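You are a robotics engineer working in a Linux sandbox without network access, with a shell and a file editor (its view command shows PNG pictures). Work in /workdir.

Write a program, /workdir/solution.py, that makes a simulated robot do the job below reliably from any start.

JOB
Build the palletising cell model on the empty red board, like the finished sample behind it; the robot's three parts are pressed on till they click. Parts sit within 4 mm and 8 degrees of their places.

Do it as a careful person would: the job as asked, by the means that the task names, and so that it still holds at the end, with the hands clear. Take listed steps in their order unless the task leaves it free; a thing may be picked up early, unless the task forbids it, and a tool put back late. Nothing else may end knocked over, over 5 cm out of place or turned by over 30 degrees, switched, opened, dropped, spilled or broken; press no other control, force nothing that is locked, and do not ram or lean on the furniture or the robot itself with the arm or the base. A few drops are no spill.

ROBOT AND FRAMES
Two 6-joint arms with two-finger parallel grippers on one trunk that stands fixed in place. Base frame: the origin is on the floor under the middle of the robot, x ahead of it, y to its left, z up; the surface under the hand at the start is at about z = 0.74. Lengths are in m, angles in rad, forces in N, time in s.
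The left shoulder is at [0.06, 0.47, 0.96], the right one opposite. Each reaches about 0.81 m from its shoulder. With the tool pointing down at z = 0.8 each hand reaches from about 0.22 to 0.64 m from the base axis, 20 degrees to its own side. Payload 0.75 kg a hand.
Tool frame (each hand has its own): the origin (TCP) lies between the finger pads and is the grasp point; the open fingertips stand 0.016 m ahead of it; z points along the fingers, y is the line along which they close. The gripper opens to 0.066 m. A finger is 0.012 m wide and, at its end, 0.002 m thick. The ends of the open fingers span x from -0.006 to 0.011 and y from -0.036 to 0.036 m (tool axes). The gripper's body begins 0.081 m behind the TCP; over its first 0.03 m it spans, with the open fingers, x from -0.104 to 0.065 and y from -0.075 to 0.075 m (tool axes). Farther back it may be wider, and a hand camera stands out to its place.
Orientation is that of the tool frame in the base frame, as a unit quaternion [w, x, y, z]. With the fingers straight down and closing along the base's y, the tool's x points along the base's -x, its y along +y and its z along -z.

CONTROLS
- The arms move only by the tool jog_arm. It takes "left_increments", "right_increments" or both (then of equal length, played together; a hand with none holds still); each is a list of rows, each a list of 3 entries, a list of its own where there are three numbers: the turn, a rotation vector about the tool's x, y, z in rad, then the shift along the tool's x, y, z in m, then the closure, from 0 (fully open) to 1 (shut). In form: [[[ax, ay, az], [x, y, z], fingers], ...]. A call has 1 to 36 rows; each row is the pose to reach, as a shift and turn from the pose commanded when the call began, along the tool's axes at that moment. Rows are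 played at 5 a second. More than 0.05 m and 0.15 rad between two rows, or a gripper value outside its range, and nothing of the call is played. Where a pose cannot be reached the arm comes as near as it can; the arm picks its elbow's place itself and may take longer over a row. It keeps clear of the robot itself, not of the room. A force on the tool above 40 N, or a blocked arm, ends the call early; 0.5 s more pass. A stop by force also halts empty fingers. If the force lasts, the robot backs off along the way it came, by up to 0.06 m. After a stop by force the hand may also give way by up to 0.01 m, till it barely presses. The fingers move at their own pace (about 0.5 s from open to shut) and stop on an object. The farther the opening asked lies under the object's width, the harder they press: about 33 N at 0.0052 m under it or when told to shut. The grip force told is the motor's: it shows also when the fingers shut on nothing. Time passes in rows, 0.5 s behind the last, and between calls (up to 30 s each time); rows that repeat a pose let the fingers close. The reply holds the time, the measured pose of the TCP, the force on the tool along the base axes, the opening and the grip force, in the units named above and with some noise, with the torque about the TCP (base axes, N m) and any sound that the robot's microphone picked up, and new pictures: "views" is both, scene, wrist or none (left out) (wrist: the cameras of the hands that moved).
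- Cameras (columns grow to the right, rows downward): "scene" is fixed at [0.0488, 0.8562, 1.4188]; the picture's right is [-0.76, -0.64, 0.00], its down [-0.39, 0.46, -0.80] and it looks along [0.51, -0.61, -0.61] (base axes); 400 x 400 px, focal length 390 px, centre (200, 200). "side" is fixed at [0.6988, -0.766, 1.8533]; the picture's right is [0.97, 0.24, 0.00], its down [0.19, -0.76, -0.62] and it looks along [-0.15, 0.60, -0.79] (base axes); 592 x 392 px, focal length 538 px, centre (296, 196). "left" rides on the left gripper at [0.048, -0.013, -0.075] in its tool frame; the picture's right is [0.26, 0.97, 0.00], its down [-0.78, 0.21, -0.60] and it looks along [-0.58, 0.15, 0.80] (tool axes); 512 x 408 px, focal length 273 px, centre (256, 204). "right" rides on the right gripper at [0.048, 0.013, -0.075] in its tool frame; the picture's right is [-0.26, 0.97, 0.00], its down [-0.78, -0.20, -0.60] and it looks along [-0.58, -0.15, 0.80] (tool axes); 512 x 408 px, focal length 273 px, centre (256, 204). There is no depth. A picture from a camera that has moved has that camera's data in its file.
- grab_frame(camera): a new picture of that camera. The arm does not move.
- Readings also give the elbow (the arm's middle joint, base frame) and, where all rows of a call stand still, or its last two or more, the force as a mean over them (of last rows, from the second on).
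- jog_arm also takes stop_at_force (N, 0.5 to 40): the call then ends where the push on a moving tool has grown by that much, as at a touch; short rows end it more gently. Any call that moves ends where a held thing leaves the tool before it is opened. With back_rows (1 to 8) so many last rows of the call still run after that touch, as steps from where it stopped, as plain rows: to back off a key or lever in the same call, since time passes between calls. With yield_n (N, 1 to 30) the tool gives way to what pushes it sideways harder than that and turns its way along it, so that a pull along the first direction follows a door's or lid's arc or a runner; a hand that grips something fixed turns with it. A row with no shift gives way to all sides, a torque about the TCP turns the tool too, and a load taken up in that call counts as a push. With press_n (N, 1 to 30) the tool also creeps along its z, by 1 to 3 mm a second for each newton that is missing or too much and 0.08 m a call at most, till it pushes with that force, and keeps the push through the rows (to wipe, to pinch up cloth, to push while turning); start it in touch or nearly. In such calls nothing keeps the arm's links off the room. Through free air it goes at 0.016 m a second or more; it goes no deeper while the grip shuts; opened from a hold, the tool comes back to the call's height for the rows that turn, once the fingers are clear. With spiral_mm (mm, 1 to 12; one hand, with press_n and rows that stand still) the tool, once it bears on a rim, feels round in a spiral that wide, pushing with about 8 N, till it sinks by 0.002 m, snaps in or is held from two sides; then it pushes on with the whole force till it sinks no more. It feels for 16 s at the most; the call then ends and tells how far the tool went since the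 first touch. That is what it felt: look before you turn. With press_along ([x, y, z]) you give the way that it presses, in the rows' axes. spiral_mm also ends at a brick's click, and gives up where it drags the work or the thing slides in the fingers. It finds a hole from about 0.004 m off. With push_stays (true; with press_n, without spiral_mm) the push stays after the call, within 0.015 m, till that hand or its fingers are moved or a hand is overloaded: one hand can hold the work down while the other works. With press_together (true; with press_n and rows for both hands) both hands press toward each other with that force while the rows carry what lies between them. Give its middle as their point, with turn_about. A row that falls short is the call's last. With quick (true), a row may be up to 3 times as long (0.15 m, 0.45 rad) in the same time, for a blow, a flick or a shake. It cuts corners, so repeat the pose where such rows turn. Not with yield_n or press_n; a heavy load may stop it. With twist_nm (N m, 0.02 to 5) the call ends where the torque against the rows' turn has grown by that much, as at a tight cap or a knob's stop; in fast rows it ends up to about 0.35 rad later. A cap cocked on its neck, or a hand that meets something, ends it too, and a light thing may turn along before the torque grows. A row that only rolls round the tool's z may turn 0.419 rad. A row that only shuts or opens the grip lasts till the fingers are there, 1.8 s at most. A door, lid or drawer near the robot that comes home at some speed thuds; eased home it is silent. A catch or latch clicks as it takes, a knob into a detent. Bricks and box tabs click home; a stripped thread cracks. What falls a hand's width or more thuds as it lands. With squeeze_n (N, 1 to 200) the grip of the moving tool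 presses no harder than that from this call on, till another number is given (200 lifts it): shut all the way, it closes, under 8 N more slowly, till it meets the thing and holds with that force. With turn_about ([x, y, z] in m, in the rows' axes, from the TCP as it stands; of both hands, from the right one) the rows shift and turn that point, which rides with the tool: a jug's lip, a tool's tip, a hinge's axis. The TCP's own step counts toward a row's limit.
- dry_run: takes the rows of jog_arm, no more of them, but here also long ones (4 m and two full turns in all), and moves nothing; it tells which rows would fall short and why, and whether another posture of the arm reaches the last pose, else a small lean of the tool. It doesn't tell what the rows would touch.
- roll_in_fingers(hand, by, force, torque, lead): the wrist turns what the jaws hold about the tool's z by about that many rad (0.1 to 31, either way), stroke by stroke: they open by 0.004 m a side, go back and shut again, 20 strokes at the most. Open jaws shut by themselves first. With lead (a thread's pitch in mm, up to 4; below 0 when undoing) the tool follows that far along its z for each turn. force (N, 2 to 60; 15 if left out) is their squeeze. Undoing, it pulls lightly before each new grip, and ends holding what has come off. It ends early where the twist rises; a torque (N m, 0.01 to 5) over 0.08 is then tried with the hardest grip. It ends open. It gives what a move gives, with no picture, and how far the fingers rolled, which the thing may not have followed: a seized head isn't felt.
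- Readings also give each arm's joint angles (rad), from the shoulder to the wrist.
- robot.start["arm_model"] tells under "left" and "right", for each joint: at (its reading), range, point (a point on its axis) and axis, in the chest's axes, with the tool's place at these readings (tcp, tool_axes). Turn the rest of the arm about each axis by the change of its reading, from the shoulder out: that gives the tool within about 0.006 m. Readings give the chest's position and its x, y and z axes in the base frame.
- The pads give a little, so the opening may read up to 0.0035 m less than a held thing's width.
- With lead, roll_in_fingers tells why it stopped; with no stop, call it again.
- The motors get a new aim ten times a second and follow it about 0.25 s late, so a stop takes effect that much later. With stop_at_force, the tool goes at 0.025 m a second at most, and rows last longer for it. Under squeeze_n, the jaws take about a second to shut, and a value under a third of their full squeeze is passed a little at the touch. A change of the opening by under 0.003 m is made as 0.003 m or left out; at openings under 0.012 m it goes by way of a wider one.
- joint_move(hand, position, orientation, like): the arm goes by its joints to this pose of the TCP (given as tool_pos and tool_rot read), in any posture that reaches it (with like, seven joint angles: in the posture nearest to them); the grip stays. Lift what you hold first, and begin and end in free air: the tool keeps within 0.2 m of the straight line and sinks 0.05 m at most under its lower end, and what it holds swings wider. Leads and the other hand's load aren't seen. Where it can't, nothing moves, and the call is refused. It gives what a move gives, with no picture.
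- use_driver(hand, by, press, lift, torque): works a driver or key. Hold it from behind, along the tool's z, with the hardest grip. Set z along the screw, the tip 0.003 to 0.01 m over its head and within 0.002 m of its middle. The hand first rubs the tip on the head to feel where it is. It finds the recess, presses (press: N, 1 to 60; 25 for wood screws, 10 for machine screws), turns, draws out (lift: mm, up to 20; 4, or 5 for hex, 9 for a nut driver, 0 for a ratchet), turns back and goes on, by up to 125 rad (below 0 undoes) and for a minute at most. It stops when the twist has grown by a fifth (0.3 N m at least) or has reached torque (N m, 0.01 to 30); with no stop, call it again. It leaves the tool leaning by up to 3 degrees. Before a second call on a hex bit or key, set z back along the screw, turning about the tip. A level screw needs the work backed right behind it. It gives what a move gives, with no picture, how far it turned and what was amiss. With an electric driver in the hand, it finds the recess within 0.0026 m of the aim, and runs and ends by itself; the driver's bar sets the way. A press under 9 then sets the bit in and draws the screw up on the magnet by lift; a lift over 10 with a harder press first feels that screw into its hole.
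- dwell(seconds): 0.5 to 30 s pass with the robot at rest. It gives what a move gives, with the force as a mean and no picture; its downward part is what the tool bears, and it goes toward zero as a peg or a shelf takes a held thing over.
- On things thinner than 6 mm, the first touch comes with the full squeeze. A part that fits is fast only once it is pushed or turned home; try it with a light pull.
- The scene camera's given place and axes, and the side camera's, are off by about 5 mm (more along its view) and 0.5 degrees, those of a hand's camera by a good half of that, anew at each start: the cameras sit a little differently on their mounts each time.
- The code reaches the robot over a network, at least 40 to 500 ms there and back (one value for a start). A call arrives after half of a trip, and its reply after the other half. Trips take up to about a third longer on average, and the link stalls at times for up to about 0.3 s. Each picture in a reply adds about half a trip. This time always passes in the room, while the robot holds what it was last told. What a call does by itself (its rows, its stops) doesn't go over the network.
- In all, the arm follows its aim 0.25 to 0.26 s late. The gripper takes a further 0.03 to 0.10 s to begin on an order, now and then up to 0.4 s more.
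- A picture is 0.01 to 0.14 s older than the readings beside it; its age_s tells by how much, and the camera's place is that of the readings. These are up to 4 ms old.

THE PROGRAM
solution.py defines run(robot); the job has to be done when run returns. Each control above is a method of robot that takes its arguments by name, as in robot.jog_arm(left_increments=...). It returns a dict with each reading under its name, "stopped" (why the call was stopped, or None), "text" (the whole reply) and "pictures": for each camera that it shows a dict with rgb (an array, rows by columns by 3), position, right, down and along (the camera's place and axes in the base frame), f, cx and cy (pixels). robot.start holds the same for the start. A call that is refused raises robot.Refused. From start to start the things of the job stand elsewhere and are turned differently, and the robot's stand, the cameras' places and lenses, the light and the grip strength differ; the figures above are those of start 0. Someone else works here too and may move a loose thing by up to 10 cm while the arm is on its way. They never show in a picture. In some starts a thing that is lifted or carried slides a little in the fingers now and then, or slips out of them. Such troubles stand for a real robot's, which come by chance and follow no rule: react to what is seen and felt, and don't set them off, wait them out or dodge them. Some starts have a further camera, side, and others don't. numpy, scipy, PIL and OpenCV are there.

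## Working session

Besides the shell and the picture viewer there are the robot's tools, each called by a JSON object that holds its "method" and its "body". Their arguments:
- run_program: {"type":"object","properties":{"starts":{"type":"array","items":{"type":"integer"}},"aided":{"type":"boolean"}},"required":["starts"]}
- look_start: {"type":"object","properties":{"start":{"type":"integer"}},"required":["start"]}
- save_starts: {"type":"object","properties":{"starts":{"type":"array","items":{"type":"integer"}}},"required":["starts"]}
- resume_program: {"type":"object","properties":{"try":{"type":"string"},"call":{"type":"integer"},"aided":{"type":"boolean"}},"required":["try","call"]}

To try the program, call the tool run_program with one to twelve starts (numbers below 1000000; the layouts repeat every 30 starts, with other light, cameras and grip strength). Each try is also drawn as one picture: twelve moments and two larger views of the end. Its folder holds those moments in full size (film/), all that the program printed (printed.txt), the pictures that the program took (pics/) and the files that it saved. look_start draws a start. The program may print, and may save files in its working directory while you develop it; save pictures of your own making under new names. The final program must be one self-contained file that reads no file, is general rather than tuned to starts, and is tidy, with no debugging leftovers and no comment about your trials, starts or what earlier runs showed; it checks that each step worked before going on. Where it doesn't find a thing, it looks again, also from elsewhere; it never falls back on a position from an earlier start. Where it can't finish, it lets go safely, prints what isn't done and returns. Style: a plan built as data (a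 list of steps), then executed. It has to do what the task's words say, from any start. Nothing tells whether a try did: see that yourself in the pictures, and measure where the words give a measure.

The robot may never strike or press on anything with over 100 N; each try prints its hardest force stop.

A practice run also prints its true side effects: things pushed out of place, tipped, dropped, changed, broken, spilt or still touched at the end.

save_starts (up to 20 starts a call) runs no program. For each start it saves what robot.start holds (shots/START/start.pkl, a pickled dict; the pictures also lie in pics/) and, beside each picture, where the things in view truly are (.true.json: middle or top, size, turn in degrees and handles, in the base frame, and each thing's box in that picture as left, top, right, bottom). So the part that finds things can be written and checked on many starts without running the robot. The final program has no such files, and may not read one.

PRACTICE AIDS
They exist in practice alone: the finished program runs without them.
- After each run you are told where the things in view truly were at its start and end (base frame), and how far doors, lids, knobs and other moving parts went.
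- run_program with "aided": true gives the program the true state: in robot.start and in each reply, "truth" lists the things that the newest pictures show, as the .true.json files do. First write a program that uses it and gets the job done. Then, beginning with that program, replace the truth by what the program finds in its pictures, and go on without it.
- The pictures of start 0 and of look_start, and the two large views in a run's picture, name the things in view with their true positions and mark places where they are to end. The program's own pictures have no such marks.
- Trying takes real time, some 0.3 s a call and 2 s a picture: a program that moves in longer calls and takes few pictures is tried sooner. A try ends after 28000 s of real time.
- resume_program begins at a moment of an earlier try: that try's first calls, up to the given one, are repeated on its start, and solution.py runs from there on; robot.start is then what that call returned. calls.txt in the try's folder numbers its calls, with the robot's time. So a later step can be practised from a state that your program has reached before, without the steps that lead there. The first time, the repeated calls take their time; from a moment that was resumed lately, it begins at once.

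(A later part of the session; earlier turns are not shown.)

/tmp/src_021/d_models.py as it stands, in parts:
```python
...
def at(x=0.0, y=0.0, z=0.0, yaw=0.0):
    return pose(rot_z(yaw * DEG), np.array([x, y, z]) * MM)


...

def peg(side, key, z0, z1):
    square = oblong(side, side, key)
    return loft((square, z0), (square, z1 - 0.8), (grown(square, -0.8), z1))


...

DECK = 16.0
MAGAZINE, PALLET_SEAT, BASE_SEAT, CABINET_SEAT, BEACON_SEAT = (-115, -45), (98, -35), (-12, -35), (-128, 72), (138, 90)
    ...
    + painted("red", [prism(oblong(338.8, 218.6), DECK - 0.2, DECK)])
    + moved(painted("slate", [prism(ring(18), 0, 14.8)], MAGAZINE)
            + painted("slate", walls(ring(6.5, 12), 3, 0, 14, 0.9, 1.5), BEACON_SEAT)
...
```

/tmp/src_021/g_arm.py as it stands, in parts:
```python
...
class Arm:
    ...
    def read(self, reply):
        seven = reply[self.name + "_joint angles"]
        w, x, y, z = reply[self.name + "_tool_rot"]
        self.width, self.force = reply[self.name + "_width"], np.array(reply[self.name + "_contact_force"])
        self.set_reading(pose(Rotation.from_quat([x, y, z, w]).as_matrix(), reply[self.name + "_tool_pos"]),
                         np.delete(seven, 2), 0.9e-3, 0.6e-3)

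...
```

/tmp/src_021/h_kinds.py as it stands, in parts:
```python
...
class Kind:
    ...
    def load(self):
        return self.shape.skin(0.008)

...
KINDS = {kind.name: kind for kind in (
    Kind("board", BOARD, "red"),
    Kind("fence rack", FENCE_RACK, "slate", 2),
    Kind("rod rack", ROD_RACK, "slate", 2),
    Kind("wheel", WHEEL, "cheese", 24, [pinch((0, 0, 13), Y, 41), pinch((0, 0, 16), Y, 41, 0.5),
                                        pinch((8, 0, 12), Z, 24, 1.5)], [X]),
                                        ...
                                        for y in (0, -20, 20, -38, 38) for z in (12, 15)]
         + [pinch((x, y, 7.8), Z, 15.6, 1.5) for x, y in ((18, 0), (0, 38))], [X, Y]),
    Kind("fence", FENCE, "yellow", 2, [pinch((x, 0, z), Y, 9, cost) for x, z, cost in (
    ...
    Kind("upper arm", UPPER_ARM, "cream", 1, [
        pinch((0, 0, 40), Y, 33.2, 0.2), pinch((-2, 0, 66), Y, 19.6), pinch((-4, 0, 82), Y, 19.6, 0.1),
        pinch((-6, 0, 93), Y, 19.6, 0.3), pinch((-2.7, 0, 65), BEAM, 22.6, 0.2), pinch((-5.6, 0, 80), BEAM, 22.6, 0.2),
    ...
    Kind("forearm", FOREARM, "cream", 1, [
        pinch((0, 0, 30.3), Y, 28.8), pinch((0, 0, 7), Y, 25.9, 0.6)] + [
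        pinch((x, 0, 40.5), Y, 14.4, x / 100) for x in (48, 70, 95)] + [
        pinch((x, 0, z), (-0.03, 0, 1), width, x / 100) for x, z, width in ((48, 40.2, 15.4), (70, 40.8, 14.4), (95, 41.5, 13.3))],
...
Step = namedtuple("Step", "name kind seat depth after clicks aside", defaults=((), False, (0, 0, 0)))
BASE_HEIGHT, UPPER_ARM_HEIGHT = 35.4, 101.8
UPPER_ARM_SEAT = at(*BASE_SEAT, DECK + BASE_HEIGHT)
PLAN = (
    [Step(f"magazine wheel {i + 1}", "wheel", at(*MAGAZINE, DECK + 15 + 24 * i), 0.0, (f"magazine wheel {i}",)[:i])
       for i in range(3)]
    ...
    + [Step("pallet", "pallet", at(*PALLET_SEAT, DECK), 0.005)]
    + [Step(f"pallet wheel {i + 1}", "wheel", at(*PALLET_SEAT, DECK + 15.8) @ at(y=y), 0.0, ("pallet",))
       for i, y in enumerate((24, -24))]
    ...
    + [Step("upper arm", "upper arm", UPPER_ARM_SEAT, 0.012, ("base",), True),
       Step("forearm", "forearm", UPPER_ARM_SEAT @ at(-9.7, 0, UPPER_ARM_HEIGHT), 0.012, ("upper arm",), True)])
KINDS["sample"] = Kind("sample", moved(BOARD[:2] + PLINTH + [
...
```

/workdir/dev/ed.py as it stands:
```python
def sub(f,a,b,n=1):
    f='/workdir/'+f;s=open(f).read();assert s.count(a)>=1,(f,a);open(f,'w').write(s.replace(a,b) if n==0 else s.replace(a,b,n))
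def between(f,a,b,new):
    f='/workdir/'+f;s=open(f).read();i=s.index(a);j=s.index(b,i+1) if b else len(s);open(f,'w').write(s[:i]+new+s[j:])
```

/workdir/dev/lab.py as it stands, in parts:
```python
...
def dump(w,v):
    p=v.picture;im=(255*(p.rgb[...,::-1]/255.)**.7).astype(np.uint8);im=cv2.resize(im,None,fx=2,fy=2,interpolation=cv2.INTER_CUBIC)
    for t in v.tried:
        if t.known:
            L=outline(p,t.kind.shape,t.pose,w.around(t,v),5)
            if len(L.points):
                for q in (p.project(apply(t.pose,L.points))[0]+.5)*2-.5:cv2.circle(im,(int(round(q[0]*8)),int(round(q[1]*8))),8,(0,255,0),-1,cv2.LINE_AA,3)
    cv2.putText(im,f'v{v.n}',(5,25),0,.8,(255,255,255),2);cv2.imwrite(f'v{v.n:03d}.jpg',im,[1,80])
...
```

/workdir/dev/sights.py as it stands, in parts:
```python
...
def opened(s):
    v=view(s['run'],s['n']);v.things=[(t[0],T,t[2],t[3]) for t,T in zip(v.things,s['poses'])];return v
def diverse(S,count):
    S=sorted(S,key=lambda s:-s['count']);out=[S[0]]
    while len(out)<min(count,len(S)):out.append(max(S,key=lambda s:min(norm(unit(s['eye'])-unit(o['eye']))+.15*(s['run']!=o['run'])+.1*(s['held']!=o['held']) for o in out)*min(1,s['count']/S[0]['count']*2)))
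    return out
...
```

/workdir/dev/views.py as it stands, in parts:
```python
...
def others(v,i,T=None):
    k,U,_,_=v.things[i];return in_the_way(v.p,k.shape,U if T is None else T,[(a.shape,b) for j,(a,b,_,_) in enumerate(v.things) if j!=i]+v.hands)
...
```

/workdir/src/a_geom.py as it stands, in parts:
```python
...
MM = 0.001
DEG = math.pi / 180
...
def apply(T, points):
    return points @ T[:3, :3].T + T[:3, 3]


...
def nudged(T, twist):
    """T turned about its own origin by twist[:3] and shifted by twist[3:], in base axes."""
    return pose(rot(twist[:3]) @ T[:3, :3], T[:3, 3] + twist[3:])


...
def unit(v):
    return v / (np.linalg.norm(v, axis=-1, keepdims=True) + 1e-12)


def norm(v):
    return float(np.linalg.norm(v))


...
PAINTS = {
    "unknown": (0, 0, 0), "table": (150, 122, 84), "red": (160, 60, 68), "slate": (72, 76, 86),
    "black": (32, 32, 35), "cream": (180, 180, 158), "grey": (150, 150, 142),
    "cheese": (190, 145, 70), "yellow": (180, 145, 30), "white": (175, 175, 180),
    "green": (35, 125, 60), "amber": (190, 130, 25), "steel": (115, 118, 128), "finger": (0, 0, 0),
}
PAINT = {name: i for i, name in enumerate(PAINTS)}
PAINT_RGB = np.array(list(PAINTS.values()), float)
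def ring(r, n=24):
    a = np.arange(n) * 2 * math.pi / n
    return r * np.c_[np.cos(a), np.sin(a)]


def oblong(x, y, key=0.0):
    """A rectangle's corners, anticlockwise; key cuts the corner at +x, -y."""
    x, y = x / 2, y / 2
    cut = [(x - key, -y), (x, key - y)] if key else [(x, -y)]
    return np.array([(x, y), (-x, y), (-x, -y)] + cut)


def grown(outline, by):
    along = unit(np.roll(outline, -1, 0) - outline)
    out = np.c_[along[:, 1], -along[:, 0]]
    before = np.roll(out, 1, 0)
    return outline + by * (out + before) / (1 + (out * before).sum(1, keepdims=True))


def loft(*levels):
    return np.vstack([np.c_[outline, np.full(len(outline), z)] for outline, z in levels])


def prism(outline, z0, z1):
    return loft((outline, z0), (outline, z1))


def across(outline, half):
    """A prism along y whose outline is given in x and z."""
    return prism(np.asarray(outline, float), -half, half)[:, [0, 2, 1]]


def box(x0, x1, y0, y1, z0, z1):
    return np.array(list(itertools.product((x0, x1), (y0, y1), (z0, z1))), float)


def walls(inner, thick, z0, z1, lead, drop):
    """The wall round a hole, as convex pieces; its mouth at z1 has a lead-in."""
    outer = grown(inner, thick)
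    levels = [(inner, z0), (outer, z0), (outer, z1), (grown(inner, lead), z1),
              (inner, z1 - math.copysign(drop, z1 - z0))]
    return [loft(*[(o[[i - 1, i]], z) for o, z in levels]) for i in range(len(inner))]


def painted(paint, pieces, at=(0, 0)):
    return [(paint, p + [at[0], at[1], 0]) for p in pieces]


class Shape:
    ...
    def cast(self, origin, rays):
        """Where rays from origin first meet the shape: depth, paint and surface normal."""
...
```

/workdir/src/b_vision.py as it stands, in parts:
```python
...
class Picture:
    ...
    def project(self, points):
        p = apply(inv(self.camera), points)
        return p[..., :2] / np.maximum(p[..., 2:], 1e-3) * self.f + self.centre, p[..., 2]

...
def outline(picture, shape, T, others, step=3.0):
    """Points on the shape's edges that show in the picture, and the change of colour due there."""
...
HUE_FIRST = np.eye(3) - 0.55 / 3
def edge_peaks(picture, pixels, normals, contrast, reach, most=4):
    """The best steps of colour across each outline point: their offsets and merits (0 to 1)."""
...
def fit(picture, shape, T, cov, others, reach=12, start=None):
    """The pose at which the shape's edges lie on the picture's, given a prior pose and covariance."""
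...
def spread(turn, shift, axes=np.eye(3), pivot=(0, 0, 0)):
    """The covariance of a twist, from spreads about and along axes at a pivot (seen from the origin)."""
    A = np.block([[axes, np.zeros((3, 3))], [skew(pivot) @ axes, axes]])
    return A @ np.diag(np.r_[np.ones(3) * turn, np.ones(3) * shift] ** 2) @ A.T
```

View /workdir/view/a.png

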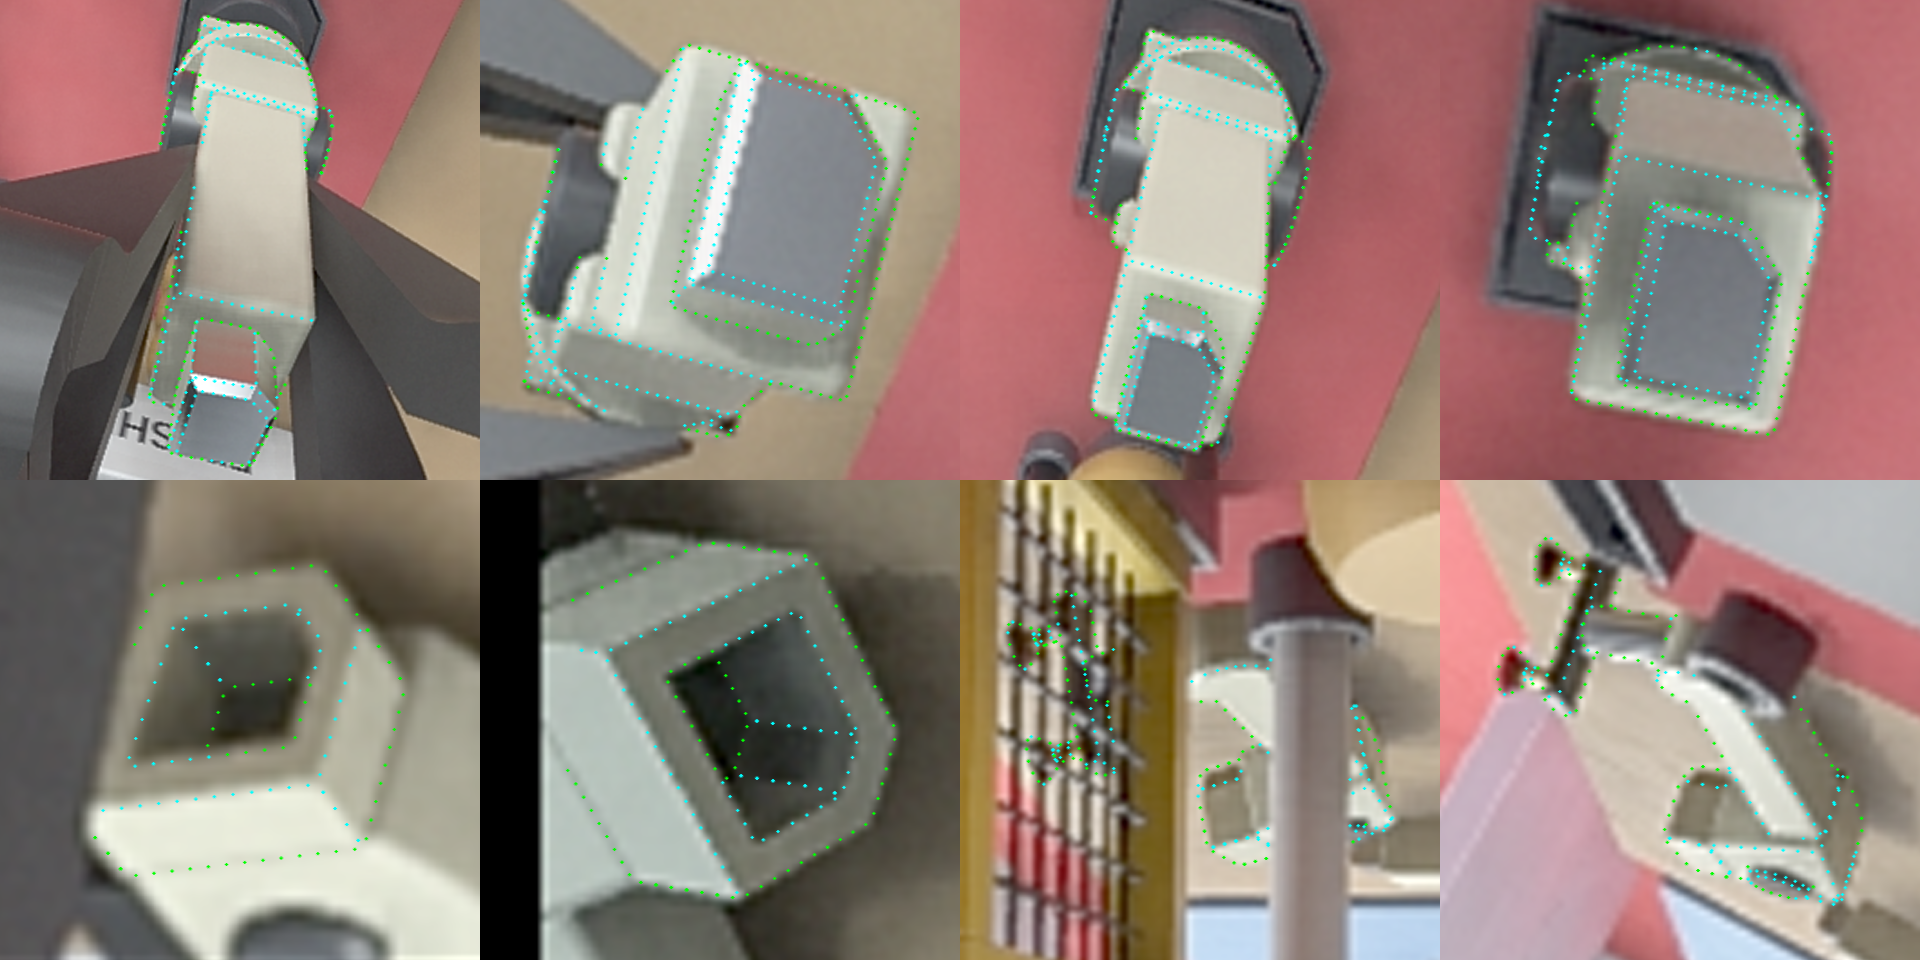

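```bash
cd /workdir; export OMP_NUM_THREADS=1 OPENBLAS_NUM_THREADS=1; python - <<'E'
exec(open('/workdir/dev/ed.py').read())
between('src/d_models.py','def peg(','DECK = 16.0','''def chamfered(outline, z0, z1, below, above):
    return loft((grown(outline, -below), z0), (outline, z0 + below), (outline, z1 - above), (grown(outline, -above), z1))


def door_mark(outline, x, z):
    return across(outline + [x, z], 0.04) - [0, 15.98, 0]


WHEEL = painted("cheese", [loft(*[(ring(r, 32), z) for r, z in (
    (17.3, 0), (18.75, 3), (20.2, 7), (20.5, 12), (20.2, 17), (18.75, 21), (17.3, 24))])])
POST = painted("black", [chamfered(ring(4.95, 16), 0, 100, 0.9, 0)])
BEACON = painted("white", [chamfered(ring(6.05, 16), 0, 70, 0.9, 0)]) + [
    (paint, prism(ring(7.5, 16), z, z + 10)) for paint, z in (("green", 70), ("amber", 80), ("red", 90))]
PALLET = painted("black", [chamfered(oblong(56, 96), 0, 3, 0.8, 0), prism(oblong(56, 96), 11.2, 16)] + [
    box(-28, 28, y0, y1, 3, 11.2) for y0, y1 in ((-48, -32), (-8, 8), (32, 48))])
FENCE = painted("yellow", [chamfered(oblong(78, 8.9), 0, 15.9, 1.1, 0), prism(oblong(78, 8.9), 72.1, 82),
                           box(-39, -32.2, -4.45, 4.45, 15.9, 72.1), box(32.2, 39, -4.45, 4.45, 15.9, 72.1)])
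CABINET = (painted("grey", [chamfered(oblong(50, 32), 0, 86, 1.3, 0.7)])
           + painted("red", [door_mark(ring(5.7, 16), 11.1, 71.85)])
           + painted("black", [door_mark(oblong(2.95, 15.5), -17.1, 54.2)]
                     + [door_mark(oblong(26, 2), 3.65, 41.4 - 4.19 * i) for i in range(6)]))
BASE = (painted("black", [chamfered(oblong(46, 46, 9), 0, 13.6, 0.6, 0.7),
                          loft((ring(20.9), 13.6), (ring(18.95), 35.1), (ring(18.1), 35.9))])
        + painted("steel", [chamfered(oblong(15.9, 15.9, 4), 35.9, 47, 0, 1)]))
UPPER_ARM = (
    painted("cream", walls(oblong(16.9, 16.9, 4.2), 7, 12.2, 0, 1, 2.9) + [
        prism(ring(19.05), 12.2, 24.1), loft((oblong(29.4, 25.4), 24.1), (oblong(25.4, 25.4), 50)),
        loft((oblong(23.7, 19.4), 50), (oblong(23, 19.4) - [9.8, 0], 101.8))])
    + painted("black", [across(ring(10.9, 20) + [0, 40], 17.1)])
    + painted("steel", [chamfered(oblong(15.9, 12, 4), 101.8, 113, 0, 1)], (-9.8, 0)))
FOREARM = (
    painted("cream", walls(oblong(16.9, 13.2, 4.2), 5, 12.7, 0, 0.9, 2.9) + [
        across([(-13.5, 12.7), (13.4, 12.7), (28.9, 47.7), (-13.5, 43.8)], 11.1),
        across([(20, 31.5), (120, 36.7), (120, 48.8), (30, 47.8)], 7.6),
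        across(ring(9, 16) + [120, 42], 9.1), prism(ring(5.5, 12) + [120, 0], 34, 42)])
    + painted("black", [across(ring(9, 20) + [0, 30.1], 14.4), box(-27.6, -10, -8.9, 8.9, 20.5, 39.8),
                        box(115.1, 124.9, -18, 18, 11.2, 15.2)])
    + painted("steel", [prism(ring(4.8, 12), 15.2, 34)], (120, 0))
    + [piece for y in (-12.6, 12.6) for piece in
       painted("red", [loft((ring(5.2, 12), 0), (ring(2, 12), 4.5))], (120, y))
       + painted("amber", [prism(ring(1.8, 8), 4.5, 11.2)], (120, y))])

''')
sub('src/d_models.py','prism(ring(18), 0, 14.8)','prism(ring(17.9), 0, 14.3)')
sub('src/h_kinds.py','DECK + 15 + 24 * i','DECK + 14 + 24 * i')
sub('src/h_kinds.py','DECK + 15.8','DECK + 16')
sub('src/h_kinds.py','= 35.4, 101.8','= 36.0, 102.0')
sub('src/h_kinds.py','at(-9.7, 0, UPPER','at(-9.8, 0, UPPER')
sub('src/h_kinds.py','Y, 33.2, 0.2','Y, 34, 0.2')
sub('src/h_kinds.py','Y, 25.9, 0.6','Y, 23.2, 0.6')
sub('src/h_kinds.py','Y, 14.4, x / 100','Y, 15.4, x / 100')
sub('src/h_kinds.py','Z, 15.6, 1.5','Z, 16, 1.5')
E
cat > dev/stats.py <<'E'
exec(open('/workdir/dev/refit.py').read())
rng=np.random.default_rng(int(sys.argv[1]))
def feats(p,sh,T,oth):
    L=outline(p,sh,T,oth,3.0)
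    if len(L.points)<10:return None
    px=p.project(apply(T,L.points))[0];o,m=edge_peaks(p,px,L.normals,L.contrast,3)
    sides=px+1.5*np.array([-1,1])[:,None,None]*L.normals;d,pa,n,ix=[v.reshape(2,len(px),*v.shape[1:]) for v in p.cast(sides.reshape(-1,2),[(sh,T)]+oth)]
    return dict(o=o,m=m,w=L.weight,pa=pa,ix=ix,c=L.contrast,dot=(n[0]*n[1]).sum(1))
out=[];K=sorted({s['kind'] for s in S})
for k in K[int(sys.argv[1])::2]:
    sh=KINDS[k].shape
    for s in diverse([s for s in S if s['kind']==k and s['count']>20],12 if k=='board' else 40):
        v=opened(s);oth=others(v,s['i']);m=fit(v.p,sh,s['T'],spread(1*DEG,1.5*MM),oth,6);f=feats(v.p,sh,m.pose,oth)
        if f is None:continue
        out.append(dict(kind=k,true=True,s=(s['run'],s['n'],s['held']),share=m.share,T=m.pose,**f))
        for j in range(3):
            d=unit(rng.normal(size=3)*[1,1,.3])*rng.uniform(4,15)*MM;T=nudged(m.pose,np.r_[0,0,rng.normal()*.05,d]);w=fit(v.p,sh,T,spread(1*DEG,1.5*MM),oth,6)
            e=np.linalg.norm(v.p.project(apply(w.pose,sh.corners))[0]-v.p.project(apply(m.pose,sh.corners))[0],axis=1).mean()
            if e>4 and (f:=feats(v.p,sh,w.pose,oth)):out.append(dict(kind=k,true=False,s=(s['run'],s['n'],s['held']),share=w.share,T=w.pose,e=e,**f))
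pickle.dump(out,open(f'/tmp/st{sys.argv[1]}.pkl','wb'))
E
time (python dev/stats.py 0 & python dev/stats.py 1; wait)
cat > /tmp/a.py <<'E'
exec(open('/workdir/dev/core.py').read())
D=[d for i in(0,1) for d in pickle.load(open(f'/tmp/st{i}.pkl','rb'))];N=list(PAINTS)
for k in sorted({d['kind'] for d in D}):
    print(k,np.percentile([d['share'] for d in D if d['kind']==k and d['true']],[0,5,25,50]),np.percentile([d['share'] for d in D if d['kind']==k and not d['true']],[50,75,95,100]))
T={}
for d in D:
    f=(d['m']*np.exp(-.5*(d['o']/.8)**2)).max(1)
    for a,b,x,w,ix in zip(*d['pa'],f,d['w'],d['ix'].T):
        base=.35 if a==b else 1
        key=(N[min(a,b)],N[max(a,b)],'thin' if w<.31*base else '');T.setdefault(key,([],[]))[0 if d['true'] else 1].append(x)
for key,(a,b) in sorted(T.items(),key=lambda x:(x[0][2],-len(x[1][0]))):
    if len(a)>400:print(key,len(a),round(np.mean(a),2),round(np.mean(b),2),round(norm((PAINT_RGB[PAINT[key[0]]]-PAINT_RGB[PAINT[key[1]]])@HUE_FIRST)))
E
python /tmp/a.py
```

```text
base [0.35 0.38 0.41 0.49] [0.15 0.2  0.3  0.45]
beacon [0.65 0.66 0.76 0.78] [0.09 0.16 0.25 0.53]
board [0.56 0.59 0.63 0.68] [0.23 0.32 0.56 0.59]
cabinet [0.51 0.54 0.67 0.72] [0.19 0.33 0.47 0.52]
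fence [0.36 0.37 0.41 0.62] [0.26 0.41 0.68 0.74]
fence rack [0.44 0.45 0.5  0.55] [0.28 0.37 0.49 0.59]
forearm [0.4  0.49 0.59 0.65] [0.2  0.31 0.46 0.49]
pallet [0.5  0.51 0.7  0.77] [0.28 0.44 0.6  0.73]
post [0.57 0.61 0.7  0.79] [0.17 0.29 0.78 0.93]
rod rack [0.36 0.38 0.47 0.57] [0.21 0.38 0.47 0.61]
upper arm [0.28 0.33 0.46 0.6 ] [0.13 0.17 0.28 0.37]
wheel [0.4  0.43 0.6  0.67] [0.06 0.12 0.32 0.52]
('slate', 'slate', '') 21964 0.33 0.19 0
('black', 'black', '') 8656 0.35 0.14 0
('table', 'slate', '') 8145 0.72 0.32 65
('cream', 'cream', '') 6385 0.39 0.16 0
('red', 'black', '') 5154 0.79 0.26 94
('table', 'black', '') 5029 0.8 0.29 83
('red', 'slate', '') 4777 0.7 0.21 87
('table', 'cream', '') 4752 0.74 0.21 53
('yellow', 'yellow', '') 4272 0.4 0.3 0
('grey', 'grey', '') 3345 0.42 0.16 0
('cheese', 'cheese', '') 2899 0.45 0.08 0
('table', 'yellow', '') 2632 0.46 0.21 66
('steel', 'steel', '') 2296 0.38 0.09 0
('table', 'grey', '') 2092 0.61 0.18 47
('slate', 'yellow', '') 2002 0.72 0.42 125
('black', 'grey', '') 1953 0.91 0.39 90
('table', 'red', '') 1884 0.72 0.16 55
('red', 'grey', '') 1784 0.86 0.14 86
('slate', 'black', '') 1696 0.5 0.25 36
('black', 'cream', '') 1646 0.84 0.15 111
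('black', 'steel', '') 1467 0.4 0.14 68
('table', 'cheese', '') 1442 0.67 0.1 41
('red', 'yellow', '') 1115 0.74 0.29 89
('red', 'cheese', '') 1044 0.62 0.09 67
('black', 'cheese', '') 920 0.89 0.19 119
('unknown', 'cream', '') 797 0.49 0.29 136
('unknown', 'yellow', '') 792 0.6 0.38 144
('red', 'cream', '') 759 0.72 0.15 94
('cream', 'steel', '') 743 0.39 0.12 49
('unknown', 'black', '') 654 0.59 0.33 26
('grey', 'white', '') 614 0.68 0.28 25
('red', 'amber', '') 590 0.7 0.09 82
('unknown', 'grey', '') 455 0.6 0.41 115
('green', 'amber', '') 410 0.84 0.15 145
('slate', 'yellow', 'thin') 2535 0.48 0.42 125
('red', 'black', 'thin') 2387 0.6 0.23 94
('slate', 'black', 'thin') 1541 0.31 0.17 36
('red', 'slate', 'thin') 1244 0.43 0.18 87
('table', 'slate', 'thin') 1242 0.49 0.22 65
('black', 'grey', 'thin') 1100 0.81 0.48 90
('table', 'black', 'thin') 961 0.52 0.16 83
('table', 'yellow', 'thin') 557 0.28 0.17 66
('table', 'cream', 'thin') 555 0.44 0.2 53
('black', 'cream', 'thin') 528 0.59 0.14 111
('table', 'red', 'thin') 458 0.73 0.05 55
('table', 'grey', 'thin') 442 0.47 0.11 47
('red', 'grey', 'thin') 431 0.5 0.11 86
real	0m43.087s
user	1m19.676s
sys	0m0.373s
```

```bash
cd /workdir && wc -l src/* && ls dev runs | head -80 && df -h . | tail -1
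```

```text
   231 src/a_geom.py
   168 src/b_vision.py
   134 src/c_search.py
    90 src/d_models.py
   119 src/e_kinematics.py
   162 src/f_belief.py
   163 src/g_arm.py
   120 src/h_kinds.py
   128 src/i_room.py
   156 src/j_routes.py
   272 src/k_world.py
   143 src/l_mover.py
   115 src/m_scout.py
   189 src/n_hands.py
   131 src/o_builder.py
    12 src/p_run.py
  2333 total
dev:
ana_band.py
ba.py
board.pkl
board2.pkl
board3.pkl
cal1.pkl
cal1.py
cal2.py
cal3.py
cams.pkl
core.py
ed.py
exp1.py
exp2.py
exp3.py
exp4.py
exp5.py
exp6.py
exp7.py
exp8.py
exp9.py
explib.py
fit_base.py
fit_board.py
fit_board2.py
fit_board4.py
fit_finger.py
fit_fore.py
fit_fore2.py
fit_rest.py
fit_sample.py
fit_upper.py
fore.pkl
fore2.pkl
kin.py
lab.py
lay_30.pkl
lay_32.pkl
lay_33.pkl
lay_35.pkl
lay_36.pkl
lay_41.pkl
lay_44.pkl
lay_46.pkl
lay_52.pkl
lay_54.pkl
lay_59.pkl
lg.sh
logs.py
ls_true.py
mk.sh
mont.py
ortho.py
parts0.py
refit.py
replay.py
sheet.py
sights.py
stats.py
t_find.py
t_gamma.py
t_paint.py
t_plan.py
truth.py
upper.pkl
views.py

runs:
003_start0
004_start28
005_start0
006_start0
007_start0
008_start0
009_start0
010_start0
011_start1
011_start12
011_start20
/dev/vda        252G  2.8G   79G   4% /
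```

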